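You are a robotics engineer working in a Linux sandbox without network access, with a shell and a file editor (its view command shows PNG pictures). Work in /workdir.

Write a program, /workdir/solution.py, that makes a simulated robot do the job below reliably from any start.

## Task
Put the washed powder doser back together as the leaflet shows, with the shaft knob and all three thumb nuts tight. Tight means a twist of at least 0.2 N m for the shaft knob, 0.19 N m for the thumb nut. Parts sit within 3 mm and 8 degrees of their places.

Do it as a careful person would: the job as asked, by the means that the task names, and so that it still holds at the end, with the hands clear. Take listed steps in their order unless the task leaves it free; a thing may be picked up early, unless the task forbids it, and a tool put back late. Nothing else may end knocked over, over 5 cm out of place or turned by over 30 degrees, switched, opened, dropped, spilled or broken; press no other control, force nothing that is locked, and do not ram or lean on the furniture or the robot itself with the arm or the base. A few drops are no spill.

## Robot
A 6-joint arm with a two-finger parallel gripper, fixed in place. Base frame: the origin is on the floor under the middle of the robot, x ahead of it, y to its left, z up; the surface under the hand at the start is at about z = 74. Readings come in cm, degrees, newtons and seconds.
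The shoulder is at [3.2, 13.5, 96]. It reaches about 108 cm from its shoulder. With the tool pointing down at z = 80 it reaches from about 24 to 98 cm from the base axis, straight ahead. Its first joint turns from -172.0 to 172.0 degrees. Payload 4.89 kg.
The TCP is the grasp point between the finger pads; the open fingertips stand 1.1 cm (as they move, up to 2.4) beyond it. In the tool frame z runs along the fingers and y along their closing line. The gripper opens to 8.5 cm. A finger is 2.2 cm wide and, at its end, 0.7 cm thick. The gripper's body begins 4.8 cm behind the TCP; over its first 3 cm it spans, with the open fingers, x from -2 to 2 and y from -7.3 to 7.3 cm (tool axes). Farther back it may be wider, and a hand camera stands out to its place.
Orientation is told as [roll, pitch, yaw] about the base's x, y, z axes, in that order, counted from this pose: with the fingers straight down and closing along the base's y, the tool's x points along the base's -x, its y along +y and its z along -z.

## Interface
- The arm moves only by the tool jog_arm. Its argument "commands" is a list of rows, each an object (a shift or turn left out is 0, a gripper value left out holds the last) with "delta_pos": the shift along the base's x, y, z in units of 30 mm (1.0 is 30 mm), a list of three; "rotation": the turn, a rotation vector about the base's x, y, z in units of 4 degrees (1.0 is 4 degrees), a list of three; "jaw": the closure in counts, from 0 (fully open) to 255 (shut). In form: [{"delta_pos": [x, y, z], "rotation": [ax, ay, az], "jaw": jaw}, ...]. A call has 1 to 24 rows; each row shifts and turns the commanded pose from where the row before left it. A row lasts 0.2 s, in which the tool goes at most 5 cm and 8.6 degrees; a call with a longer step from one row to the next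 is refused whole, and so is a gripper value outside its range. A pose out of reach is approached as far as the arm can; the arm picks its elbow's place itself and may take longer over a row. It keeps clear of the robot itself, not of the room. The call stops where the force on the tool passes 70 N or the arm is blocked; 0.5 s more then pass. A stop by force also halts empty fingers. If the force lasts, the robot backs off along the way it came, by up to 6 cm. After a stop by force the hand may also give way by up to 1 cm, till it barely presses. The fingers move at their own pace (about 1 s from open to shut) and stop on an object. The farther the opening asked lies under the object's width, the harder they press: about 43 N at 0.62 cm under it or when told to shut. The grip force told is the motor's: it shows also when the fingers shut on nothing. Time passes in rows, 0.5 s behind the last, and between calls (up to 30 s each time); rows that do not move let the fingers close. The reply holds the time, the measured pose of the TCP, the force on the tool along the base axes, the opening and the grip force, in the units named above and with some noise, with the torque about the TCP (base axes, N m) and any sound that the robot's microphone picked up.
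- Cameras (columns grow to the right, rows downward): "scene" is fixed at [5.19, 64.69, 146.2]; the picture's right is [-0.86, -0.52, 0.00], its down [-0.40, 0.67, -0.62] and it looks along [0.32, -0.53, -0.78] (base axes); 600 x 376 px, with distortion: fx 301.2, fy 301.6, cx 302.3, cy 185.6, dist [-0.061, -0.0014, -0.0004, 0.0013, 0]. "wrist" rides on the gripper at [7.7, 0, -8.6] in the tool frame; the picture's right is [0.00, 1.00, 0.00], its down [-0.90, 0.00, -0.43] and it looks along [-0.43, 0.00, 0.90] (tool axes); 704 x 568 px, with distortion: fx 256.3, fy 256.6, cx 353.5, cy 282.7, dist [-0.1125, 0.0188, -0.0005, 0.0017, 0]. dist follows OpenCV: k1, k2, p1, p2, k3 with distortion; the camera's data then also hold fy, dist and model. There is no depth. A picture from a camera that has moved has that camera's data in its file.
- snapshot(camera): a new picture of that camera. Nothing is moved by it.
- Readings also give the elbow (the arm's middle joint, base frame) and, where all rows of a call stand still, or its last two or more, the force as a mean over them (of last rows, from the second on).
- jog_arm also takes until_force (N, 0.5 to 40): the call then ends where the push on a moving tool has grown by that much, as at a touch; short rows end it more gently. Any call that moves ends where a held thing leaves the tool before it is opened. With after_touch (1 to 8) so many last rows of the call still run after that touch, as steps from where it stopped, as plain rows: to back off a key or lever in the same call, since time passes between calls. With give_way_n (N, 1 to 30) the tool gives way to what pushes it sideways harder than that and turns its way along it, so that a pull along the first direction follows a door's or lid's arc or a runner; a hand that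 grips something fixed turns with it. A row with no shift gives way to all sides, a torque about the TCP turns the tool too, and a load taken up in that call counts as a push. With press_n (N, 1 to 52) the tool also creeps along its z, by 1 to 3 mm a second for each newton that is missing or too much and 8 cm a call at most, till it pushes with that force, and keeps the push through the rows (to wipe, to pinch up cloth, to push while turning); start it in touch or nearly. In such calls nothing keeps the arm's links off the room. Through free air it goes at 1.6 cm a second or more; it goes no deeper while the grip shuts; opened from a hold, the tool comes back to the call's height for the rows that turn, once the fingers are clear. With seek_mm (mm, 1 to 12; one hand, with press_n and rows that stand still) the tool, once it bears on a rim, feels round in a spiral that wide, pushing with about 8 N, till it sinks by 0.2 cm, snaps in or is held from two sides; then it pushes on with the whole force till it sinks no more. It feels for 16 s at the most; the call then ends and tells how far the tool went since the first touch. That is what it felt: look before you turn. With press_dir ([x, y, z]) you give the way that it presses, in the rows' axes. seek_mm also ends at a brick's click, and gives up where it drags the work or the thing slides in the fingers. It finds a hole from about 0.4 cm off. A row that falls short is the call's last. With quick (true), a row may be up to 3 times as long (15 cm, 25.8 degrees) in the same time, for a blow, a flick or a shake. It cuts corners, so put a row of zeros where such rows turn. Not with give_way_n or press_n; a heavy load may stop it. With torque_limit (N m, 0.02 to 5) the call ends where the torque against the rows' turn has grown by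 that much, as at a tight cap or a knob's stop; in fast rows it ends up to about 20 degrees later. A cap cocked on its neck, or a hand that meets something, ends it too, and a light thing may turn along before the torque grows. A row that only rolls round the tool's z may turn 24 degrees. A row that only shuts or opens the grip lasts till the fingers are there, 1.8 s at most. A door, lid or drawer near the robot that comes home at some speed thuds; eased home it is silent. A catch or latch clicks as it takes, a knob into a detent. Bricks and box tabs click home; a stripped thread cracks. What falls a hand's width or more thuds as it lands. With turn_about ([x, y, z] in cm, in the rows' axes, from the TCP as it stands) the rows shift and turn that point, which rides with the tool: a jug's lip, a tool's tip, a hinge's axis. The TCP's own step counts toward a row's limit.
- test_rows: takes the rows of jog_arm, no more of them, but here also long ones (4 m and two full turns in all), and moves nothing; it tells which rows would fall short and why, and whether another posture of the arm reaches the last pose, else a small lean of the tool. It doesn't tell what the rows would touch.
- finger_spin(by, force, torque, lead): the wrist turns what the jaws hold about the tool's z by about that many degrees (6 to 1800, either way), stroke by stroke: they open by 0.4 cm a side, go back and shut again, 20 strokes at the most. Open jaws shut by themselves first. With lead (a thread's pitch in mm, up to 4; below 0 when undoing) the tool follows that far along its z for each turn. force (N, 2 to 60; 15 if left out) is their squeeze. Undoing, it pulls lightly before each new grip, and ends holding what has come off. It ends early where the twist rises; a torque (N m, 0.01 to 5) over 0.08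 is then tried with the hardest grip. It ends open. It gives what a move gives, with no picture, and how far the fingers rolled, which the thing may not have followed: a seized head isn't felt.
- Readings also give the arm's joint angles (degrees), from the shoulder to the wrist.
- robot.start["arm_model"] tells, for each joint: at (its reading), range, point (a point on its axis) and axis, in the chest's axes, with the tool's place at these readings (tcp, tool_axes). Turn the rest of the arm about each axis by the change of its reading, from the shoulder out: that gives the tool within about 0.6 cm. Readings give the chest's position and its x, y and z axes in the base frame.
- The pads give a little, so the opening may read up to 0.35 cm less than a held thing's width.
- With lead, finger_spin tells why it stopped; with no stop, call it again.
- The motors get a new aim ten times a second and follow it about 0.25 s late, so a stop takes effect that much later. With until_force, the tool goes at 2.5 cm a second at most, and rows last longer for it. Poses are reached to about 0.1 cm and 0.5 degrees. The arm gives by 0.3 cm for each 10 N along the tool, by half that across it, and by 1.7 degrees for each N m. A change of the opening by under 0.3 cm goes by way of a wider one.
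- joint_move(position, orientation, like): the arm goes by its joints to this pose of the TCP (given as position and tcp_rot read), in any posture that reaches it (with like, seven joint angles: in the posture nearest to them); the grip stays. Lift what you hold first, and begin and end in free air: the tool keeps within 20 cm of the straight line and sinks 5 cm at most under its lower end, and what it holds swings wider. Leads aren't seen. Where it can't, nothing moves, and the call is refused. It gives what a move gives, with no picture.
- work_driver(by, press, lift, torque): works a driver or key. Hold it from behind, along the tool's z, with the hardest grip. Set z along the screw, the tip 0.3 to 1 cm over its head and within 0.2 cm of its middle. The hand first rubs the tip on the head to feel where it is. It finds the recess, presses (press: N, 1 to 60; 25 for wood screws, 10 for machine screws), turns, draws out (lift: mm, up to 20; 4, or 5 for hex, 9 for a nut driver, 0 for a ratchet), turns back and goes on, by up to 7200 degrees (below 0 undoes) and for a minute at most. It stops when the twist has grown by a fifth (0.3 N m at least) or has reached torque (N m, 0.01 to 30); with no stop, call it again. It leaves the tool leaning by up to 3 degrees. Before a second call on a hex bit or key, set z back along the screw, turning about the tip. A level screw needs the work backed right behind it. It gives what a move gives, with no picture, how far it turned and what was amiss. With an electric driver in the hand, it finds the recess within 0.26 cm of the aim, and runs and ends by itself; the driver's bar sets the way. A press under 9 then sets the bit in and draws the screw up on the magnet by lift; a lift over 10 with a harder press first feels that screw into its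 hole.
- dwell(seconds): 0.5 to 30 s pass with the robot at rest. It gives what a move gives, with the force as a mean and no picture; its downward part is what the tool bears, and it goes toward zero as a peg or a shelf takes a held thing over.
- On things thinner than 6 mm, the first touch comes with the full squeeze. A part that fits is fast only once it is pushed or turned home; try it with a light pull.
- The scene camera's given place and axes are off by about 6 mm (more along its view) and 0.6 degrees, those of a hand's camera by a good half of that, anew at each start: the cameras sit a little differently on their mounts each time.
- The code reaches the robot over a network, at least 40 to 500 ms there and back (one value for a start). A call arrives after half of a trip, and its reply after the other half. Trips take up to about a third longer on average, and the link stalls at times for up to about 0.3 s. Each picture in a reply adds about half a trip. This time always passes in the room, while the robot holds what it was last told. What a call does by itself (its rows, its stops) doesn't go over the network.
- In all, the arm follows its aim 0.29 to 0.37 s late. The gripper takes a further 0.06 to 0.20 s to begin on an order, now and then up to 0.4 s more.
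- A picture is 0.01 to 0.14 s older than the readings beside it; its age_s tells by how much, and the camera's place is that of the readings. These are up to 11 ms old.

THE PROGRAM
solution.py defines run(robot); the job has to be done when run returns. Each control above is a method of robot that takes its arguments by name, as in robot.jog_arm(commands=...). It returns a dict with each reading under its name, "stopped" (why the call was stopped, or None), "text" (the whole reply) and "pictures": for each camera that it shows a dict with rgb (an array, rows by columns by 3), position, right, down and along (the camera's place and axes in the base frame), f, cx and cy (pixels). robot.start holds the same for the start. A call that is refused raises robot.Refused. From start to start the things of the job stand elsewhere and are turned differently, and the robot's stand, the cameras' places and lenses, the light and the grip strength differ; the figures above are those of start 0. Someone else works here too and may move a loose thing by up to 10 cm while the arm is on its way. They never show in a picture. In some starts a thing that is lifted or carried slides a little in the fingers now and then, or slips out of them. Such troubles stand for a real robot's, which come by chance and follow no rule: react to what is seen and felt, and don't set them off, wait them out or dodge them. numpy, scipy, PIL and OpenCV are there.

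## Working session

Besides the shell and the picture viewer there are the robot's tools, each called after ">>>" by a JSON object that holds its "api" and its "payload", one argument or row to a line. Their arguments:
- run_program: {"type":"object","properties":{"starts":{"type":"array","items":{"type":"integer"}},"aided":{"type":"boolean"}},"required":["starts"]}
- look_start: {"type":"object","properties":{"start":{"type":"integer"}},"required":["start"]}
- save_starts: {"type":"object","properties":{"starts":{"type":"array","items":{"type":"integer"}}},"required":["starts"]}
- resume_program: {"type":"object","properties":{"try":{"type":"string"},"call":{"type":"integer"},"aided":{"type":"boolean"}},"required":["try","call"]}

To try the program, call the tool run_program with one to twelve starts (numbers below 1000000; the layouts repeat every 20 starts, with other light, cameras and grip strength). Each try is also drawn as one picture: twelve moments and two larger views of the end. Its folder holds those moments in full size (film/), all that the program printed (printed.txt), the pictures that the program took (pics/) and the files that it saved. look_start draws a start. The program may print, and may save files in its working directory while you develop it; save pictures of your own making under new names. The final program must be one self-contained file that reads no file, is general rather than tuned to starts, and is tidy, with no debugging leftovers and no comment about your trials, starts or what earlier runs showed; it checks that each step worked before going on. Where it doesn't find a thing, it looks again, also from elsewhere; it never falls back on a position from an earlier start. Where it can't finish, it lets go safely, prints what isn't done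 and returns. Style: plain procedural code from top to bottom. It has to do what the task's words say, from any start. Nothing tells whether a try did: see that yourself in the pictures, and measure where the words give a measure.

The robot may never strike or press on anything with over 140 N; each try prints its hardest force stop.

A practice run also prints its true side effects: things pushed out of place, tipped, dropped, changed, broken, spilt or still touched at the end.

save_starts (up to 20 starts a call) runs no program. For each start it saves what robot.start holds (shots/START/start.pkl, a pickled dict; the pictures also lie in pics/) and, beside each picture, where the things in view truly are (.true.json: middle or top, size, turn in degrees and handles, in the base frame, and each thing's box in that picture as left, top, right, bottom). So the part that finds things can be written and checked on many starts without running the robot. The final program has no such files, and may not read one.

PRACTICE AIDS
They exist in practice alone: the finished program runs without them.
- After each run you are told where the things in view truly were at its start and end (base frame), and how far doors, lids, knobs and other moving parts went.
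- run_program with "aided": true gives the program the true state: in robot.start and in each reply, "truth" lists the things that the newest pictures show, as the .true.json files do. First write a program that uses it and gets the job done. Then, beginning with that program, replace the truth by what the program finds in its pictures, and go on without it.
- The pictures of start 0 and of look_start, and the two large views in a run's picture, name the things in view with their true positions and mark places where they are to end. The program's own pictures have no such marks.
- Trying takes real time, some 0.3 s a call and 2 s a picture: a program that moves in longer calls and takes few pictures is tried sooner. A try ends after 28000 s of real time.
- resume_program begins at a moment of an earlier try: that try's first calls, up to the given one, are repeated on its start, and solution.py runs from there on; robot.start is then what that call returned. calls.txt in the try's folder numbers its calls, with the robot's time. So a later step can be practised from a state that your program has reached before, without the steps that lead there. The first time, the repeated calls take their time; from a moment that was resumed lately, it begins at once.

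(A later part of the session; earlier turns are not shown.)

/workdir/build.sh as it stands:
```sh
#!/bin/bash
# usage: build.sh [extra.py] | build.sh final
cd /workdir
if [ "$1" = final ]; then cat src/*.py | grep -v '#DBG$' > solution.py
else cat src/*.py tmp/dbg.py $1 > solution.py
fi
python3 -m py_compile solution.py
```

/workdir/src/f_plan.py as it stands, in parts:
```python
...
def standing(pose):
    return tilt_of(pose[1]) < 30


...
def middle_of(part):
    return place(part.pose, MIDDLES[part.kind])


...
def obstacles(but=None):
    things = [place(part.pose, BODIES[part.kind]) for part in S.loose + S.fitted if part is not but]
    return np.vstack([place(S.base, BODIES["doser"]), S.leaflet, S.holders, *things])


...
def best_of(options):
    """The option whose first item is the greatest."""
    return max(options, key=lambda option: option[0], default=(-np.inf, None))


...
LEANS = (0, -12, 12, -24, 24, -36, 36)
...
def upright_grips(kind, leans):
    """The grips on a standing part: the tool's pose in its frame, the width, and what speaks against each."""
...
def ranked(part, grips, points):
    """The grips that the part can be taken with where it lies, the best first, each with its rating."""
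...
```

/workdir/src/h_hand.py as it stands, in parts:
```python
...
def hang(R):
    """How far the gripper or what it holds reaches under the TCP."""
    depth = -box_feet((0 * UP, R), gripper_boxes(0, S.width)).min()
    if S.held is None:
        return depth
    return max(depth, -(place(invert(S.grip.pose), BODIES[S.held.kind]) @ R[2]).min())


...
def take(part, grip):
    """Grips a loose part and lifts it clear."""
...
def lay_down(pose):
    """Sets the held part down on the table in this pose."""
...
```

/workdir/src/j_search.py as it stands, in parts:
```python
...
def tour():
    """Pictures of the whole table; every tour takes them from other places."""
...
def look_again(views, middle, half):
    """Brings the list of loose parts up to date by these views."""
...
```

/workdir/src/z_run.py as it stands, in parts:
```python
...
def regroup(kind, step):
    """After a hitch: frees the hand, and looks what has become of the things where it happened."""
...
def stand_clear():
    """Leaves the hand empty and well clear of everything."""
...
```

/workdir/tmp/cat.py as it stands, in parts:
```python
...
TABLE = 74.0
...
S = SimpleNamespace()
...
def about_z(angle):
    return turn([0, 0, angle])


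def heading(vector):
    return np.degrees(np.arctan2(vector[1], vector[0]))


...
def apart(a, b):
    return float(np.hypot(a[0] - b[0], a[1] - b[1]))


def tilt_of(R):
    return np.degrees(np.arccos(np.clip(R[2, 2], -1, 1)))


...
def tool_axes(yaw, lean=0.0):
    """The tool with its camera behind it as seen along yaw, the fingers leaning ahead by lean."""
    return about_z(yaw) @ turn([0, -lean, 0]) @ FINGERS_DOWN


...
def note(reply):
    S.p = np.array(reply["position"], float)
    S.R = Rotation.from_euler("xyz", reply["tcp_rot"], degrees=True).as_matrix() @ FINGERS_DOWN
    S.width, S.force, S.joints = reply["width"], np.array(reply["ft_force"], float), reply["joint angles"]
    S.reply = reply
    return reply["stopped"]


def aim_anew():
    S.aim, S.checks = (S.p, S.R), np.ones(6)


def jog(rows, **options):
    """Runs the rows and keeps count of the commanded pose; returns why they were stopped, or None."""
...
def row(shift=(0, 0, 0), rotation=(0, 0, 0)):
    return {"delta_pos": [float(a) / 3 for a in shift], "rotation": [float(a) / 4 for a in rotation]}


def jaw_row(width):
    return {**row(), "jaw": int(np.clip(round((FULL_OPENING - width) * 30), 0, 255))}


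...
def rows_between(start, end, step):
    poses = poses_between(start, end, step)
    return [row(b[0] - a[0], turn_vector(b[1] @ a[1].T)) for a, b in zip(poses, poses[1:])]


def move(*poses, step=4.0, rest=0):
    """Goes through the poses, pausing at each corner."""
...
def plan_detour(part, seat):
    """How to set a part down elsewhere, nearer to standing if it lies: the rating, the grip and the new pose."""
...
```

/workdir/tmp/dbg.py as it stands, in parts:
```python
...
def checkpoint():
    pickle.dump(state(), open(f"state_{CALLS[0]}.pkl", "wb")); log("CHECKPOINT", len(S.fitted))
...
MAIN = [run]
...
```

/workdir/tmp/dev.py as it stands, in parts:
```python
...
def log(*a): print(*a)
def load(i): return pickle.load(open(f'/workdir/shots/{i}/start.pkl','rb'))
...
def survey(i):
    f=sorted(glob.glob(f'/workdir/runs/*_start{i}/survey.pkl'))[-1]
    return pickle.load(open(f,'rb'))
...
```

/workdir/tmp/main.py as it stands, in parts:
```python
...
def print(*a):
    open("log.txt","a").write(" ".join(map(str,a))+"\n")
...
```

```bash
cd /workdir; cat > tmp/x_drop.py <<'EOF'
NAMES={'white dosing disc':'white disc','blue dosing disc':'blue disc','dosing sleeve':'sleeve','spacer ring':'ring','powder wiper':'wiper','hopper bridge':'bridge','steel hopper':'hopper','lump screen':'screen','hopper lid':'lid','shaft knob':'knob','thumb nut':'nut'}
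def begin(robot):
    S.robot, S.mount, S.calibrated, S.focus, S.tours = robot, np.zeros(6), False, None, 0
    S.loose, S.fitted, S.held, S.leaflet, S.holders = [], [], None, np.empty((0, 3)), np.empty((0, 3))
    S.pivot = np.add(robot.start["arm_model"]["point"][0], robot.start["chest position"])
    note(robot.start); aim_anew(); survey(robot.start); checkpoint()
    return np.random.default_rng(int(abs(S.base[0][0] * 1000)))
def toss(kind, rng, near=22):
    parts = [p for p in S.loose if p.kind == kind and standing(p.pose) and not hasattr(p, "tossed")]
    if not parts: return None
    part = parts[rng.integers(len(parts))]
    rating, grip = best_of(ranked(part, upright_grips(kind, LEANS), obstacles(part)))
    if rating < 0.2: return None
    take(part, grip)
    z = TABLE + 14.7 + hang(S.R) + (8 if kind in ("screen", "lid") else 0)
    move((np.r_[S.aim[0][:2], z], S.aim[1]), step=2.5)
    rows = rows_between(S.aim, (np.r_[S.base[0][:2], z], about_z(rng.uniform(-60, 60)) @ tool_axes(heading(S.base[0] - S.pivot))), 2.5)
    k = int(rng.integers(0, max(1, min(3, int((apart(S.p, S.base[0]) - near) / 2.5)))))
    rows = rows[:k + 3]
    rows[k] = {**rows[k], "jaw": jaw_row(S.width + 1.5)["jaw"]}
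    jog(rows + [row()] * 5)
    S.held = None; S.focus = np.r_[S.p[:2], TABLE]
    log("TOSSED", kind, S.p.round(1))
    return part
def truth_near(kind, p):
    c = [t for t in TRUTH if NAMES.get(t["name"]) == kind]
    t = min(c, key=lambda t: apart(t["centre"], p)) if c else None
    return t and {k: t[k] for k in t if k in ("centre", "size", "tilt", "turn", "rpy", "turn_deg")}
def right(kind, before):
    """Stands the tossed part up again."""
    troubled, hitches = True, 0
    for _ in range(9):
        try:
            if troubled: regroup(kind, 99)
            troubled = False
            new = [p for p in S.loose if p.kind == kind and not any(p is q for q in before)]
            if not new:
                look_again(tour(), S.base[0], 66)
                new = [p for p in S.loose if p.kind == kind and not any(p is q for q in before)]
            if not new: log("RESULT", kind, "lost"); return
            part = new[0]
            log("NOW", kind, middle_of(part).round(2), "tilt", round(tilt_of(part.pose[1])), truth_near(kind, middle_of(part)))
            if standing(part.pose):
                log("RESULT", kind, "standing", hitches); return
            checkpoint()
            rating, grip, pose = plan_detour(part, None)
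            log("detour", round(rating, 2))
            if grip is None: log("RESULT", kind, "no grip"); return
            take(part, grip); lay_down(pose)
        except (Hitch, S.robot.Refused) as hitch:
            log("HITCH", kind, hitch, S.p.round(1), S.width); hitches += 1; troubled = True
    log("RESULT", kind, "gave up")
def main(robot):
    rng = begin(robot)
    for kind in KINDS:
        try:
            before = list(S.loose)
            if toss(kind, rng) is None: continue
        except (Hitch, S.robot.Refused) as hitch:
            log("HITCH in toss", kind, hitch)
        right(kind, before)
    stand_clear()
MAIN[0] = main
EOF
(cat tmp/x_drop.py; echo 'KINDS = ["sleeve", "nut", "knob", "wiper", "sleeve", "nut", "hopper"]') > tmp/x.py; ./build.sh tmp/x.py; cat tmp/t11.py; python3 -c "
import json; d=json.load(open('shots/0/pics/000_scene.true.json')); print(d if isinstance(d,dict) else d[:2])" | cut -c1-900
```

```text
exec(open('/workdir/tmp/dev.py').read())
for i in map(int,sys.argv[1:]):
    vars(S).update(pickle.load(open(f'tmp/S{i}.pkl','rb'))); S.held=None; upgrade()
    s=f'start {i}'
    for kind in ORDER:
        t0=time.time(); seat=seat_of(kind)
        for rep in range(4):
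            parts=[p for p in S.loose if p.kind==kind]; best=(-np.inf,None,None)
            for p in parts:
                if standing(p.pose) and best[0]<1: best=best_of([best,(*plan_grip(p,seat),p)])
            r,g,p=best
            if r<0:
                d=best_of((*plan_detour(p,seat),p) for p in parts)
                s+=f' | {kind} r{r:.2f} DETOUR {d[0]:.2f}'
                if d[0]-1>r:
                    _,g,pose,p=d
                    s+=f' lean {tilt_of(compose(p.pose,g.pose)[1]@FINGERS_DOWN):.0f}->{tilt_of(compose(pose,g.pose)[1]@FINGERS_DOWN):.0f} to {place(invert(S.base),pose[0]).round(0)} tilt {tilt_of(pose[1]):.0f} c{g.cost:.2f} {time.time()-t0:.1f}s'
                    p.pose=normalised(kind,pose); continue
            break
        if g is None: s+=f' {kind}:NONE'; p=parts[0]
        else:
            lean=tilt_of(g.pose[1]@FINGERS_DOWN); w=way_out(p)
            if r<0.8 or lean>1 or w.any() or tilt_of(seat[1])>0.1: s+=f' | {kind}: r{r:.2f} lean{lean:.0f} out{np.linalg.norm(w):.1f} seat{tilt_of(seat[1]):.1f} {time.time()-t0:.1f}s'
        p.pose=seat
        S.loose=without(S.loose,p); S.fitted.append(p)
    print(s,flush=True)
{'time_s': 0.0, 'things': [{'name': 'white dosing disc', 'centre': [39.6, 47.3, 75.3], 'size': [14.4, 14.4, 2.6], 'yaw': -94.0, 'tilt': 0, 'foot_top_z': [74.0, 76.6], 'box': [195, 232, 252, 287]}, {'name': 'blue dosing disc', 'centre': [36.7, 1.8, 75.1], 'size': [14.4, 14.4, 2.2], 'yaw': 87.0, 'tilt': 0, 'foot_top_z': [74.0, 76.2], 'box': [297, 136, 339, 169]}, {'name': 'dosing sleeve', 'centre': [27.4, 56.7, 76.3], 'size': [3.2, 3.2, 4.6], 'yaw': 74.0, 'tilt': 0, 'foot_top_z': [74.0, 78.6], 'box': [228, 305, 246, 324]}, {'name': 'dosing sleeve', 'centre': [42.5, 60.5, 76.3], 'size': [3.2, 3.2, 4.6], 'yaw': 53.0, 'tilt':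 0, 'foot_top_z': [74.0, 78.6], 'box': [166, 284, 187, 304]}, {'name': 'dosing sleeve', 'centre': [61.1, 54.0, 76.3], 'size': [3.2, 3.2, 4.6], 'yaw': -167.0, 'tilt': 0, 'foot_top_z': [74.0, 78.6], 'box': [134, 227, 153, 246]}, {'name': 'dosing sleeve', 'centre': [53.8, 53
```

>>> {"api": "run_program", "payload": {
  "starts": [1,5,10,16],
  "aided": true
}}

```text
start 1: the program ran to its end; ended at 1941 s after 648 calls; force stops 0; side effects: none; picture: runs/015_start1/film.png
truly, at the start (base frame, cm): white dosing disc middle [61.9, -1.3, 75.3], turned -132.0 degrees; blue dosing disc middle [28.7, -36.6, 75.1], turned -128.0 degrees; dosing sleeve middle [68.0, -41.5, 76.3], turned -143.0 degrees; dosing sleeve middle [44.1, -23.0, 76.3], turned 143.0 degrees; dosing sleeve middle [49.6, -18.5, 76.3], turned 28.0 degrees; dosing sleeve middle [74.9, -10.2, 76.3], turned -116.0 degrees; dosing sleeve middle [68.1, -16.5, 76.3], turned 159.0 degrees; dosing sleeve middle [67.7, 13.8, 76.3], turned -173.0 degrees; spacer ring middle [74.0, -19.5, 74.6], turned -82.0 degrees; powder wiper middle [59.8, -50.0, 75.1], turned -178.0 degrees; hopper bridge middle [41.6, -13.6, 74.5], turned 44.0 degrees; steel hopper middle [33.6, -54.4, 80.2], turned -135.0 degrees; lump screen middle [25.1, -67.8, 75.5], turned 149.0 degrees; hopper lid middle [10.6, -49.0, 75.5], turned -159.0 degrees; shaft knob middle [87.6, -10.4, 75.1], turned 140.0 degrees; thumb nut middle [78.3, 10.7, 74.8], turned -157.0 degrees
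truly, at the end (base frame, cm): white dosing disc middle [61.7, -1.3, 75.3], turned -132.0 degrees; blue dosing disc middle [28.7, -36.6, 75.1], turned -128.0 degrees; dosing sleeve middle [68.0, -41.5, 76.3], turned -143.0 degrees; dosing sleeve middle [28.0, -20.9, 75.6], turned -99.0 degrees; dosing sleeve middle [49.6, -18.5, 76.3], turned 28.0 degrees; dosing sleeve middle [66.8, 0.9, 76.3], turned 87.0 degrees; dosing sleeve middle [68.1, -16.5, 76.3], turned 159.0 degrees; dosing sleeve middle [67.7, 13.8, 76.3], turned -173.0 degrees; spacer ring middle [74.0, -19.5, 74.6], turned -82.0 degrees; powder wiper middle [51.0, -60.4, 75.1], turned 87.0 degrees; hopper bridge middle [41.6, -13.6, 74.5], turned 44.0 degrees; steel hopper middle [38.9, -66.3, 79.6], turned -159.0 degrees; lump screen middle [25.1, -67.8, 75.5], turned 149.0 degrees; hopper lid middle [10.6, -49.0, 75.5], turned -159.0 degrees; shaft knob middle [81.8, -14.5, 75.1], turned 135.0 degrees; thumb nut middle [78.3, 10.7, 74.8], turned -157.0 degrees

start 5: the program ran to its end; ended at 1824 s after 591 calls; force stops 1, the hardest at 70 N; side effects: none; picture: runs/015_start5/film.png
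truly, at the start (base frame, cm): white dosing disc middle [71.9, 4.9, 75.3], turned -122.0 degrees; blue dosing disc middle [35.2, -26.5, 75.1], turned -136.0 degrees; dosing sleeve middle [87.3, -13.8, 76.3], turned -12.0 degrees; dosing sleeve middle [56.8, -0.8, 76.3], turned 166.0 degrees; dosing sleeve middle [93.1, -9.4, 76.3], turned 145.0 degrees; dosing sleeve middle [42.4, -10.5, 76.3], turned -41.0 degrees; dosing sleeve middle [80.7, -10.0, 76.3], turned -148.0 degrees; dosing sleeve middle [82.0, -19.1, 76.3], turned 162.0 degrees; spacer ring middle [91.7, 28.7, 74.6], turned -10.0 degrees; powder wiper middle [55.0, -56.8, 75.1], turned 109.0 degrees; hopper bridge middle [57.3, -12.2, 74.5], turned -139.0 degrees; steel hopper middle [60.0, -39.2, 79.6], turned 61.0 degrees; lump screen middle [31.8, -44.9, 75.5], turned -150.0 degrees; hopper lid middle [19.8, -35.4, 75.5], turned -95.0 degrees; shaft knob middle [89.8, 20.6, 75.1], turned -11.0 degrees; thumb nut middle [50.1, -10.7, 74.8], turned 159.0 degrees
truly, at the end (base frame, cm): white dosing disc middle [71.9, 4.9, 75.3], turned -122.0 degrees; blue dosing disc middle [35.2, -26.5, 75.1], turned -136.0 degrees; dosing sleeve middle [87.5, -13.5, 76.3], turned -13.0 degrees; dosing sleeve middle [57.0, -1.2, 76.3], turned 167.0 degrees; dosing sleeve middle [93.1, -9.4, 76.3], turned 145.0 degrees; dosing sleeve middle [42.4, -10.5, 76.3], turned -41.0 degrees; dosing sleeve middle [80.7, -10.0, 76.3], turned -148.0 degrees; dosing sleeve middle [83.1, -17.6, 75.6], turned 126.0 degrees; spacer ring middle [91.7, 28.7, 74.6], turned -10.0 degrees; powder wiper middle [70.2, -55.0, 75.2], turned 99.0 degrees; hopper bridge middle [57.3, -12.2, 74.5], turned -139.0 degrees; steel hopper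 middle [45.1, -55.6, 79.6], turned -99.0 degrees; lump screen middle [31.8, -44.9, 75.5], turned -150.0 degrees; hopper lid middle [19.8, -35.4, 75.5], turned -95.0 degrees; shaft knob middle [86.5, 14.8, 75.1], turned -37.0 degrees; thumb nut middle [50.1, -10.7, 74.8], turned 159.0 degrees

start 10: the program ran to its end; ended at 1049 s after 344 calls; force stops 0; side effects: none; picture: runs/015_start10/film.png
truly, at the start (base frame, cm): white dosing disc middle [58.5, 7.6, 75.3], turned 50.0 degrees; blue dosing disc middle [27.4, -26.0, 75.1], turned 142.0 degrees; dosing sleeve middle [72.5, 18.6, 76.3], turned -114.0 degrees; dosing sleeve middle [91.9, 2.0, 76.3], turned 105.0 degrees; dosing sleeve middle [87.6, 15.1, 76.3], turned -44.0 degrees; dosing sleeve middle [68.5, -33.8, 76.3], turned 170.0 degrees; dosing sleeve middle [74.0, 8.5, 76.3], turned 20.0 degrees; dosing sleeve middle [86.3, 6.5, 76.3], turned 77.0 degrees; spacer ring middle [82.3, -7.3, 74.6], turned 111.0 degrees; powder wiper middle [41.2, -8.8, 75.1], turned -127.0 degrees; hopper bridge middle [49.7, -16.0, 74.5], turned -123.0 degrees; steel hopper middle [54.1, -49.3, 79.6], turned -4.0 degrees; lump screen middle [23.5, -45.3, 75.5], turned -112.0 degrees; hopper lid middle [15.0, -35.8, 75.5], turned -135.0 degrees; shaft knob middle [78.9, 15.4, 75.1], turned 113.0 degrees; thumb nut middle [78.6, 23.4, 74.8], turned -23.0 degrees
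truly, at the end (base frame, cm): white dosing disc middle [58.5, 7.6, 75.3], turned 50.0 degrees; blue dosing disc middle [27.4, -26.0, 75.1], turned 142.0 degrees; dosing sleeve middle [72.5, 18.6, 76.3], turned -114.0 degrees; dosing sleeve middle [97.8, 9.7, 76.3], turned 103.0 degrees; dosing sleeve middle [87.6, 15.1, 76.3], turned -44.0 degrees; dosing sleeve middle [68.5, -33.8, 76.3], turned 170.0 degrees; dosing sleeve middle [71.5, 0.2, 76.3], turned 18.0 degrees; dosing sleeve middle [86.3, 6.5, 76.3], turned 77.0 degrees; spacer ring middle [82.3, -7.3, 74.6], turned 111.0 degrees; powder wiper middle [42.1, -65.9, 75.1], turned 28.0 degrees; hopper bridge middle [49.7, -16.0, 74.5], turned -123.0 degrees; steel hopper middle [57.2, -54.6, 79.6], turned 86.0 degrees; lump screen middle [23.5, -45.3, 75.5], turned -112.0 degrees; hopper lid middle [15.0, -35.8, 75.5], turned -135.0 degrees; shaft knob middle [77.2, 11.6, 75.1], turned 77.0 degrees; thumb nut middle [78.6, 23.4, 74.8], turned -23.0 degrees

start 16: the program ran to its end; ended at 913 s after 326 calls; force stops 0; side effects: none; picture: runs/015_start16/film.png
truly, at the start (base frame, cm): white dosing disc middle [63.3, 3.1, 75.3], turned -21.0 degrees; blue dosing disc middle [34.4, -30.7, 75.1], turned -146.0 degrees; dosing sleeve middle [43.6, -6.7, 76.3], turned 46.0 degrees; dosing sleeve middle [84.0, 8.1, 76.3], turned 31.0 degrees; dosing sleeve middle [75.0, 20.5, 76.3], turned -172.0 degrees; dosing sleeve middle [71.7, -12.0, 76.3], turned 27.0 degrees; dosing sleeve middle [86.9, -7.1, 76.3], turned 156.0 degrees; dosing sleeve middle [80.4, 0.2, 76.3], turned -179.0 degrees; spacer ring middle [88.5, 4.2, 74.6], turned 46.0 degrees; powder wiper middle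 [39.1, -14.2, 75.1], turned 13.0 degrees; hopper bridge middle [49.5, -15.2, 74.5], turned -136.0 degrees; steel hopper middle [59.6, -50.3, 79.6], turned -94.0 degrees; lump screen middle [27.8, -62.5, 75.5], turned -8.0 degrees; hopper lid middle [15.8, -39.2, 75.5], turned -134.0 degrees; shaft knob middle [77.2, 10.1, 75.1], turned 12.0 degrees; thumb nut middle [77.9, -11.2, 74.8], turned 50.0 degrees
truly, at the end (base frame, cm): white dosing disc middle [63.3, 3.1, 75.3], turned -21.0 degrees; blue dosing disc middle [34.4, -30.7, 75.1], turned -146.0 degrees; dosing sleeve middle [43.6, -6.7, 76.3], turned 46.0 degrees; dosing sleeve middle [77.8, -0.2, 76.3], turned -110.0 degrees; dosing sleeve middle [75.0, 20.5, 76.3], turned -172.0 degrees; dosing sleeve middle [71.7, -12.0, 76.3], turned 27.0 degrees; dosing sleeve middle [86.9, -7.1, 76.3], turned 156.0 degrees; dosing sleeve middle [95.2, -13.2, 75.5], turned -14.0 degrees; spacer ring middle [91.7, 1.1, 74.6], turned 16.0 degrees; powder wiper middle [37.9, -10.9, 75.2], turned 16.0 degrees; hopper bridge middle [49.5, -15.2, 74.5], turned -136.0 degrees; steel hopper middle [56.8, -54.1, 79.6], turned -33.0 degrees; lump screen middle [27.8, -62.5, 75.5], turned -8.0 degrees; hopper lid middle [15.8, -39.2, 75.5], turned -134.0 degrees; shaft knob middle [75.8, 6.1, 75.1], turned 24.0 degrees; thumb nut middle [77.9, -11.2, 74.8], turned 50.0 degrees
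```

```bash
cd /workdir; for s in 1 5 10 16; do echo "== $s"; grep -E "TOSSED|RESULT|HITCH|NOW|EXC|detour|laid" runs/015_start$s/log.txt | sed -e "s/'size.*//" -e "s/{'centre'://" | cut -c1-130; done
```

```text
== 1
[42 t104 p17] TOSSED sleeve [ 50.6 -26.4  94.4]
[95 t269 p41] NOW sleeve [ 31.18 -55.2   75.43] tilt 89  [28.0, -20.9, 75.6], 
[95 t269 p41] detour -inf
[95 t269 p41] RESULT sleeve no grip
[109 t306 p44] TOSSED nut [ 73.9 -13.7  91.5]
[123 t347 p50] NOW nut [76.69 -9.57 75.15] tilt 45  [78.3, 10.7, 74.8], 
[123 t347 p50] detour -inf
[123 t347 p50] RESULT nut no grip
[136 t372 p53] TOSSED knob [ 78.2 -17.2  91.8]
[157 t441 p62] NOW knob [ 81.64 -14.4   75.1 ] tilt 0  [81.8, -14.5, 75.1], 
[157 t441 p62] RESULT knob standing 0
[174 t480 p67] HITCH in toss wiper it slipped out of the fingers
[189 t523 p73] NOW wiper [ 61.61 -49.55  76.27] tilt 166  [61.4, -49.6, 75.1], 
[189 t523 p73] detour -0.56
[209 t592 p78] laid wiper [ 51.  -60.   75.3] tilt 175 [ 0.03 -0.16  1.03] 2.21
[217 t611 p81] NOW wiper [ 50.96 -60.35  75.03] tilt 13  [51.0, -60.4, 75.1], 
[217 t611 p81] RESULT wiper standing 0
[230 t645 p84] TOSSED sleeve [ 70.  -16.3  94.3]
[251 t718 p93] NOW sleeve [70.05 -5.52 75.57] tilt 92  [70.1, -5.5, 75.6], 
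[251 t718 p93] detour 0.03
[270 t766 p98] HITCH sleeve the arm was stopped in row 11: the held thing left the tool; the commanded pose is now the measured on
[335 t983 p127] RESULT sleeve lost
[348 t1008 p130] TOSSED nut [51.5 -9.9 91.4]
[376 t1111 p142] NOW nut [50.02 -3.5  75.24] tilt 90  [78.3, 10.7, 74.8], 
[376 t1111 p142] detour 0.69
[395 t1154 p147] laid nut [81.  0. 74.] tilt 0 [-0.    0.11  0.7 ] 2.48
[404 t1176 p150] NOW nut [80.85  0.31 74.8 ] tilt 0  [78.3, 10.7, 74.8], 
[404 t1176 p150] RESULT nut standing 0
[418 t1204 p153] TOSSED hopper [ 42.4 -48.4  99.8]
[467 t1362 p174] NOW hopper [ 34.65 -61.82  78.87] tilt 93  [34.7, -61.8, 78.9], 
[467 t1362 p174] detour 1.24
[483 t1400 p178] HITCH hopper the fingers didn't close on it [ 32.1 -68.4  87.1] 1.41
[518 t1540 p193] NOW hopper [ 35.42 -60.77  78.84] tilt 94  [35.4, -60.7, 78.8], 
[518 t1540 p193] detour 1.24
[533 t1577 p197] HITCH hopper the fingers didn't close on it [ 42.2 -63.8  87. ] 1.38
[569 t1696 p212] NOW hopper [ 33.1  -59.42  78.87] tilt 93  [33.1, -59.4, 78.8], 
[569 t1696 p212] detour 1.25
[584 t1730 p216] HITCH hopper the fingers didn't close on it [ 39.3 -62.6  86. ] 1.4
[620 t1868 p231] NOW hopper [ 31.28 -58.84  78.79] tilt 94  [31.3, -58.8, 78.8], 
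[620 t1868 p231] detour 1.25
[638 t1913 p236] laid hopper [ 39. -66.  74.] tilt 0 [-0.06 -0.23  0.25] 0.56
[646 t1930 p239] NOW hopper [ 38.88 -66.35  79.65] tilt 0  [38.9, -66.3, 79.6], 
[646 t1930 p239] RESULT hopper standing 3
== 5
[42 t105 p17] TOSSED sleeve [59.4 -7.3 94.4]
[56 t146 p23] NOW sleeve [56.93 -1.2  76.3 ] tilt 0  [57.0, -1.2, 76.3], 
[56 t146 p23] RESULT sleeve standing 0
[69 t170 p26] TOSSED nut [84.4  7.8 91.5]
[83 t208 p32] NOW nut [76.37 21.9  74.8 ] tilt 0  [50.1, -10.7, 74.8], 
[83 t208 p32] RESULT nut standing 0
[96 t234 p35] TOSSED knob [84.4 10.4 92. ]
[110 t274 p41] NOW knob [86.48 14.76 75.1 ] tilt 0  [86.5, 14.8, 75.1], 
[110 t274 p41] RESULT knob standing 0
[129 t316 p46] TOSSED wiper [ 57.6 -51.8  92.1]
[143 t356 p52] NOW wiper [ 70.12 -55.05  75.23] tilt 179  [70.2, -55.0, 75.2], 
[143 t356 p52] detour -inf
[143 t356 p52] RESULT wiper no grip
[157 t409 p55] TOSSED sleeve [ 78.  -20.3  94.4]
[178 t471 p64] NOW sleeve [ 87.52 -13.47  76.3 ] tilt 0  [87.5, -13.5, 76.3], 
[178 t471 p64] RESULT sleeve standing 0
[191 t495 p67] TOSSED nut [81.8 -4.2 91.6]
[205 t534 p73] NOW nut [85.51  0.47 74.8 ] tilt 0  [50.1, -10.7, 74.8], 
[205 t534 p73] RESULT nut standing 0
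[221 t566 p76] TOSSED hopper [ 59.7 -36.1  99.9]
[235 t616 p82] NOW hopper [ 48.75 -58.46  79.56] tilt 179  [48.8, -58.5, 79.6], 
[235 t616 p82] detour 0.9
[249 t667 p86] HITCH hopper the fingers met something on their way down [ 45.1 -63.1  88.3] 2.06
[288 t806 p104] NOW hopper [ 49.2  -57.55  79.56] tilt 179  [49.3, -57.5, 79.6], 
[288 t806 p104] detour 0.86
[302 t851 p108] HITCH hopper the fingers met something on their way down [ 43.9 -60.1  87.9] 2.21
[352 t1029 p131] NOW hopper [ 49.85 -57.27  79.58] tilt 179  [49.8, -57.2, 79.6], 
[352 t1029 p131] detour 0.89
[366 t1078 p135] HITCH hopper the fingers met something on their way down [ 45.8 -62.   88.1] 2.21
[412 t1219 p156] NOW hopper [ 50.15 -56.58  79.63] tilt 179  [50.1, -56.7, 79.6], 
[412 t1219 p156] detour 0.72
[426 t1266 p160] HITCH hopper the fingers met something on their way down [ 54.4 -56.8  88.5] 2.06
[476 t1430 p183] NOW hopper [ 48.32 -56.32  79.67] tilt 179  [48.4, -56.4, 79.6], 
[476 t1430 p183] detour 0.9
[485 t1472 p186] HITCH hopper the arm was stopped in row 3: the force on the tool passed its limit at 70 N (the readings are from 
[492 t1487 p189] NOW hopper [ 48.28 -56.35  79.53] tilt 179  [48.2, -56.3, 79.6], 
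[492 t1487 p189] detour 0.68
[505 t1524 p193] HITCH hopper the fingers met something on their way down [ 51.6 -55.   88.6] 2.08
[519 t1572 p199] NOW hopper [ 46.57 -56.06  79.6 ] tilt 179  [46.6, -56.1, 79.6], 
[519 t1572 p199] detour 0.72
[533 t1620 p203] HITCH hopper the fingers met something on their way down [ 52.4 -57.8  87.5] 2.2
[547 t1673 p209] NOW hopper [ 45.23 -56.08  79.65] tilt 179  [45.3, -56.2, 79.6], 
[547 t1673 p209] detour 0.71
[561 t1722 p213] HITCH hopper the fingers met something on their way down [ 50.8 -55.4  87.6] 2.21
[575 t1772 p219] NOW hopper [ 44.68 -56.01  79.6 ] tilt 179  [45.3, -56.2, 79.6], 
[575 t1772 p219] detour 0.89
[589 t1821 p223] HITCH hopper the fingers met something on their way down [ 42.9 -64.7  88.3] 2.21
[589 t1821 p223] RESULT hopper gave up
== 10
[34 t103 p16] HITCH in toss sleeve it isn't where it was
[48 t145 p22] NOW sleeve [97.78  9.7  76.3 ] tilt 0  [97.8, 9.7, 76.3], 
[48 t145 p22] RESULT sleeve standing 0
[61 t175 p25] TOSSED nut [69.4 11.1 91.7]
[75 t217 p31] NOW nut [69.1  16.51 74.8 ] tilt 0  [78.6, 23.4, 74.8], 
[75 t217 p31] RESULT nut standing 0
[88 t248 p34] TOSSED knob [73.7  5.  92.1]
[102 t302 p40] NOW knob [77.29 11.65 75.1 ] tilt 0  [77.2, 11.6, 75.1], 
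[102 t302 p40] RESULT knob standing 0
[121 t352 p45] TOSSED wiper [ 45.4 -10.8  92.2]
[135 t399 p51] NOW wiper [47.44 -4.1  75.06] tilt 90  [47.5, -4.1, 75.1], 
[135 t399 p51] detour 0.83
[156 t465 p56] laid wiper [ 41.7 -66.3  78.4] tilt 90 [0.06 0.06 0.18] 1.28
[165 t488 p59] NOW wiper [ 41.98 -66.55  78.43] tilt 90  [42.0, -66.5, 78.3], 
[165 t488 p59] detour 1.19
[186 t550 p64] laid wiper [ 42.1 -65.9  75.1] tilt 14 [0.07 0.04 0.01] 2.2
[194 t571 p67] NOW wiper [ 42.13 -65.87  75.11] tilt 13  [42.1, -65.9, 75.1], 
[194 t571 p67] RESULT wiper standing 0
[208 t609 p70] TOSSED sleeve [69.4 -1.7 94.3]
[222 t652 p76] NOW sleeve [71.53  0.28 76.3 ] tilt 0  [71.5, 0.2, 76.3], 
[222 t652 p76] RESULT sleeve standing 0
[233 t677 p79] HITCH in toss nut it slipped out of the fingers
[247 t719 p85] NOW nut [44.95 -0.98 74.8 ] tilt 0  [78.6, 23.4, 74.8], 
[247 t719 p85] RESULT nut standing 0
[261 t754 p88] TOSSED hopper [ 52.5 -45.   99.9]
[314 t957 p112] NOW hopper [ 49.79 -51.13  77.78] tilt 66  [49.8, -51.1, 77.7], 
[314 t957 p112] detour 1.22
[334 t1017 p117] laid hopper [ 57. -54.  74.] tilt 0 [0.14 0.13 0.43] 0.55
[342 t1036 p120] NOW hopper [ 57.25 -54.6   79.65] tilt 0  [57.2, -54.6, 79.6], 
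[342 t1036 p120] RESULT hopper standing 0
== 16
[42 t112 p17] TOSSED sleeve [75.4 -7.8 94.5]
[70 t201 p29] NOW sleeve [84.93 11.27 75.62] tilt 90  [85.0, 11.3, 75.6], 
[70 t201 p29] detour 1.04
[90 t253 p34] laid sleeve [78.   0.  78.6] tilt 180 [0.15 0.18 0.12] 3.07
[99 t276 p37] NOW sleeve [89.53  3.22 75.53] tilt 93  [89.6, 3.3, 75.5], 
[99 t276 p37] detour -0.78
[116 t318 p42] HITCH sleeve the arm was stopped in row 22: the held thing left the tool; the commanded pose is now the measured on
[130 t357 p48] NOW sleeve [78.44  1.45 76.3 ] tilt 0  [78.5, 1.5, 76.3], 
[130 t357 p48] RESULT sleeve standing 1
[143 t384 p51] TOSSED nut [85.   8.9 91.6]
[157 t423 p57] NOW nut [88.08 13.38 74.8 ] tilt 0  [77.9, -11.2, 74.8], 
[157 t423 p57] RESULT nut standing 0
[171 t452 p60] TOSSED knob [73.9  1.8 92. ]
[185 t496 p66] NOW knob [75.78  6.07 75.1 ] tilt 0  [75.8, 6.1, 75.1], 
[185 t496 p66] RESULT knob standing 0
[202 t534 p71] HITCH in toss wiper it slipped out of the fingers
[217 t580 p77] NOW wiper [ 37.87 -10.9   75.23] tilt 179  [37.9, -10.9, 75.2], 
[217 t580 p77] detour -inf
[217 t580 p77] RESULT wiper no grip
[230 t632 p80] TOSSED sleeve [74.9 -5.  94.4]
[244 t675 p86] NOW sleeve [77.77 -0.23 76.3 ] tilt 0  [77.8, -0.2, 76.3], 
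[244 t675 p86] RESULT sleeve standing 0
[255 t698 p89] HITCH in toss nut it slipped out of the fingers
[269 t740 p95] NOW nut [88.02 13.3  74.8 ] tilt 0  [77.9, -11.2, 74.8], 
[269 t740 p95] RESULT nut standing 0
[283 t772 p98] TOSSED hopper [ 57.7 -45.6 100. ]
[297 t829 p104] NOW hopper [ 57.02 -56.    77.73] tilt 66  [57.1, -55.9, 77.7], 
[297 t829 p104] detour 1.23
[316 t883 p109] laid hopper [ 57. -54.  74.] tilt 0 [-0.16 -0.04  0.45] 0.52
[324 t901 p112] NOW hopper [ 56.71 -54.16  79.65] tilt 0  [56.8, -54.1, 79.6], 
[324 t901 p112] RESULT hopper standing 0
```

```bash
cd /workdir; cat tmp/dev.py; cat tmp/show.py; sed -n '/t104 p17/,/t441 p62/p' runs/015_start1/log.txt | grep -v steady | cut -c1-150
```

```text
import sys, glob, pickle, json, types, time
import numpy as np, cv2
np.set_printoptions(suppress=True,precision=3,linewidth=200)
src=''.join(open(f).read() for f in sorted(glob.glob('/workdir/src/*.py')))
open('/workdir/tmp/cat.py','w').write(src)
exec(compile(src,'/workdir/tmp/cat.py','exec'))
S.mount=np.zeros(6); S.calibrated=False; S.held=None
def log(*a): print(*a)
def load(i): return pickle.load(open(f'/workdir/shots/{i}/start.pkl','rb'))
def truth(i):
    seen={}
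    for c in ['scene','wrist']:
        for t in json.load(open(f'/workdir/shots/{i}/pics/000_{c}.true.json'))['things']: seen[(t['name'],tuple(t['centre']))]=t
    return list(seen.values())
def sheet(ims,cols,name='/workdir/tmp/v.png'):
    ims=[np.clip(i,0,255).astype(np.uint8) for i in ims]
    h=max(i.shape[0] for i in ims); w=max(i.shape[1] for i in ims)
    ims=[cv2.copyMakeBorder(i,0,h-i.shape[0],0,w-i.shape[1],cv2.BORDER_CONSTANT) for i in ims]
    while len(ims)%cols: ims.append(np.zeros_like(ims[0]))
    cv2.imwrite(name,np.vstack([np.hstack(ims[k:k+cols]) for k in range(0,len(ims),cols)])[:,:,::-1])
S.pivot=np.array([6.,0,96])
def survey(i):
    f=sorted(glob.glob(f'/workdir/runs/*_start{i}/survey.pkl'))[-1]
    return pickle.load(open(f,'rb'))
def draw(v,items,s=1,crop=None):
    im=cv2.resize(np.clip(255*(v.image/255)**.8,0,255).astype(np.uint8),None,fx=s,fy=s,interpolation=cv2.INTER_CUBIC)
    for form,pose in items:
        for q in visible_edges(v,form,pose,S.mount)[1]: cv2.circle(im,tuple(((q+.5)*s*16-8).astype(int)),int(8*min(s,2)),(255,0,255),-1,cv2.LINE_AA,4)
    if crop is not None:
        x,y,h=crop; im=cv2.getRectSubPix(im,(int(2*h*s),int(2*h*s)),(float(x*s),float(y*s)))
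    return im
CAL=pickle.load(open('/workdir/tmp/cal.pkl','rb'))
NAMES={'white dosing disc':'white disc','blue dosing disc':'blue disc','dosing sleeve':'sleeve','spacer ring':'ring','powder wiper':'wiper','hopper bridge':'bridge','steel hopper':'hopper','lump screen':'screen','hopper lid':'lid','shaft knob':'knob','thumb nut':'nut'}
def setup(i):
    base,out=survey(i)
    S.base,S.mount=CAL[i]; S.calibrated=True
    views=[make_view(o['pic'],o['r']['width']) for o in out]
    seen={}
    for o in out:
        for t in o['truth'] or []:
            if t['name'] in NAMES: seen[(t['name'],round(t['centre'][0]),round(t['centre'][1]))]=t
    return views,list(seen.values())
def shot(run,k):
    d=pickle.load(open(glob.glob(f'/workdir/runs/{run}/shot_{k:03d}.pkl')[0],'rb'))
    S.mount=d['mount']; S.calibrated=True
    v=make_view({**d['pic'],'rgb':cv2.imdecode(d['pic']['rgb'],1)},d['width'] if d['cam']=='wrist' else None); v.d=d
    return v
def state(run,k=-1):
    f=sorted(glob.glob(f'/workdir/runs/{run}/state_*.pkl'),key=lambda f:int(f.split('_')[-1][:-4]))[k]
    vars(S).update(pickle.load(open(f,'rb')))
def upgrade():
    if hasattr(S,'fixtures'):
        f=S.fixtures; hold=(np.abs(f[:,2]-TABLE-np.round(f[:,2]-TABLE))>.05); S.holders=f[hold]; S.leaflet=f[~hold]; del S.fixtures
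    S.tours=0
exec(open('/workdir/tmp/dev.py').read())
# show.py run k1 k2 ... : crops of shots with the gripper mask's outline
run=sys.argv[1]; ims=[]
for k in sys.argv[2:]:
    if '_' in k: run=k; continue
    v=shot(run,int(k)); im=np.ascontiguousarray(draw(v,[]))
    if v.on_wrist: cv2.drawContours(im,cv2.findContours(v.free.astype(np.uint8),cv2.RETR_LIST,cv2.CHAIN_APPROX_NONE)[0],-1,(255,120,0),1); im=im[:480,92:612].copy()
    cv2.putText(im,k,(5,20),0,.7,(255,0,255),2); ims.append(im)
sheet(ims,min(len(ims),4 if len(ims)>6 else 3))
[42 t104 p17] TOSSED sleeve [ 50.6 -26.4  94.4]
[49 t118 p20] recognise sleeve [89.8 12.4 80.1] -> [89.2 13.7 81. ] tilt 82 0.17
[49 t118 p20] recognise sleeve [ 30.6 -53.6  75.6] -> [ 31.4 -54.9  75.8] tilt 89 0.36
[49 t118 p20] recognise sleeve [87.8 10.  82.1] -> [87.8 10.4 82.5] tilt 95 0.17
[49 t118 p20] recognise sleeve [ 32.6 -50.8  77.1] -> [ 33.1 -50.8  78.5] tilt 87 0.25
[49 t118 p20] recognise sleeve [89.8  7.6 82.1] -> [91.1  9.7 81.6] tilt 93 0.15
[49 t118 p20] recognise sleeve [85.  11.2 82.1] -> [85.4 11.2 83. ] tilt 77 0.22
[56 t151 p23] recognise sleeve [ 31.4 -54.9  75.8] -> [ 30.5 -54.8  76.8] tilt 5 0.5
[63 t169 p26] recognise sleeve [ 33.1 -50.8  78.5] -> [ 32.1 -51.5  78. ] tilt 79 0.33
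[63 t169 p26] recognise sleeve [ 32.1 -51.5  78. ] -> [ 32.1 -51.5  78. ] tilt 79 0.36
[63 t169 p26] missed {'sleeve': 1}
[81 t202 p35] recognise sleeve [ 29.7 -54.7  75.6] -> [ 30.6 -55.4  76. ] tilt 94 0.42
[81 t202 p35] recognise sleeve [ 44.9 -95.5  82.1] -> [ 45.  -95.9  82.6] tilt 22 0.15
[81 t202 p35] recognise sleeve [86.5 33.7 77.1] -> [87.  33.8 76.6] tilt 86 0.36
[81 t202 p35] recognise sleeve [124.5  -4.7  77.1] -> [126.2  -6.   76. ] tilt 82 0.29
[81 t202 p35] recognise sleeve [124.1  -8.7  80.1] -> [125.   -9.3  80.4] tilt 76 0.22
[81 t202 p35] recognise sleeve [ 32.9 -57.5  75.6] -> [ 33.5 -56.2  75.7] tilt 91 0.5
[88 t246 p38] recognise sleeve [ 33.5 -56.2  75.7] -> [ 32.5 -56.7  76.3] tilt 110 0.54
[88 t246 p38] recognise sleeve [ 32.5 -56.7  76.3] -> [ 32.4 -56.8  76.7] tilt 111 0.5
[95 t269 p41] recognise sleeve [ 30.6 -55.4  76. ] -> [ 31.2 -55.2  75.4] tilt 89 0.56
[95 t269 p41] missed {}
[95 t269 p41] NOW sleeve [ 31.18 -55.2   75.43] tilt 89 {'centre': [28.0, -20.9, 75.6], 'size': [3.2, 3.2, 4.6], 'tilt': 90}
[95 t269 p41] CHECKPOINT 0
[95 t269 p41] detour -inf
[95 t269 p41] RESULT sleeve no grip
[95 t269 p41] take nut [79.7 -6.6 74. ] tilt 0 grip [0.   0.   2.85] 2.4 lean 0
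[99 t292 p42] remeasure nut [0.05 0.01 0.  ] [ 0.  0. -0.] 0.83
[101 t294 p43] remeasure nut [ 0.01 -0.    0.  ] [ 0.  0. -0.] 0.97
[103 t297 p43] down [-0.02 -0.13 -0.07] [-0.4  0.3 -0.8]
[105 t300 p43] shut 2.49 33.8 [-0.02 -0.12 -0.05] [-0.5 -0.3 -0.9]
[106 t300 p44] remeasure nut [-0.   -0.11  0.  ] [ 0.  0. -0.] 1.0
[106 t300 p44] grip [-0.07  0.05 -0.06] [-0.1  0.1  0.5]
[109 t306 p44] TOSSED nut [ 73.9 -13.7  91.5]
[116 t320 p47] recognise nut [77.5 -7.7 81.3] -> [77.7 -8.2 81. ] tilt 55 0.41
[116 t320 p47] recognise nut [ 76.3 -10.5  74.8] -> [76.7 -9.6 75.1] tilt 47 0.74
[123 t347 p50] recognise nut [76.7 -9.6 75.1] -> [76.7 -9.6 75.1] tilt 45 0.86
[123 t347 p50] missed {}
[123 t347 p50] NOW nut [76.69 -9.57 75.15] tilt 45 {'centre': [78.3, 10.7, 74.8], 'size': [2.5, 2.4, 1.6], 'tilt': 0}
[123 t347 p50] CHECKPOINT 0
[123 t347 p50] detour -inf
[123 t347 p50] RESULT nut no grip
[123 t347 p50] take knob [ 87.5 -10.4  74. ] tilt 0 grip [ 0.   -0.    3.22] 3.4 lean 0
[126 t358 p51] remeasure knob [ 0.05 -0.03  0.  ] [ 0.   0.  -0.1] 0.96
[128 t360 p52] remeasure knob [0.01 0.   0.  ] [ 0.   0.  -0.1] 0.88
[130 t363 p52] down [ 0.08 -0.01 -0.12] [-0.3 -0.6  0.2]
[132 t366 p52] shut 3.34 33.6 [ 0.07 -0.02 -0.1 ] [-0.4  0.4  1.3]
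[133 t366 p53] remeasure knob [ 0.01 -0.    0.  ] [ 0.   0.  -0.3] 0.74
[133 t366 p53] grip [ 0.05 -0.04 -0.08] [ 0.1 -0.   0.4]
[136 t372 p53] TOSSED knob [ 78.2 -17.2  91.8]
[143 t386 p56] gone sleeve [ 74.8 -10.2  74. ]
[143 t386 p56] recognise sleeve [ 74.  -10.6  76.3] -> [ 74.  -10.5  76.2] tilt 1 0.86
[150 t411 p59] recognise sleeve [ 74.  -10.5  76.2] -> [ 74.  -10.5  76.2] tilt 0 0.78
[150 t411 p59] recognise knob [ 81.8 -14.4  75.1] -> [ 81.7 -14.4  75.1] tilt 2 0.88
[157 t441 p62] recognise knob [ 81.7 -14.4  75.1] -> [ 81.7 -14.4  75.2] tilt 4 0.79
```

```bash
cd /workdir; python3 tmp/show.py 015_start1 18 19 20 27 28 29 39 40 41
```

```text
(no output)
```

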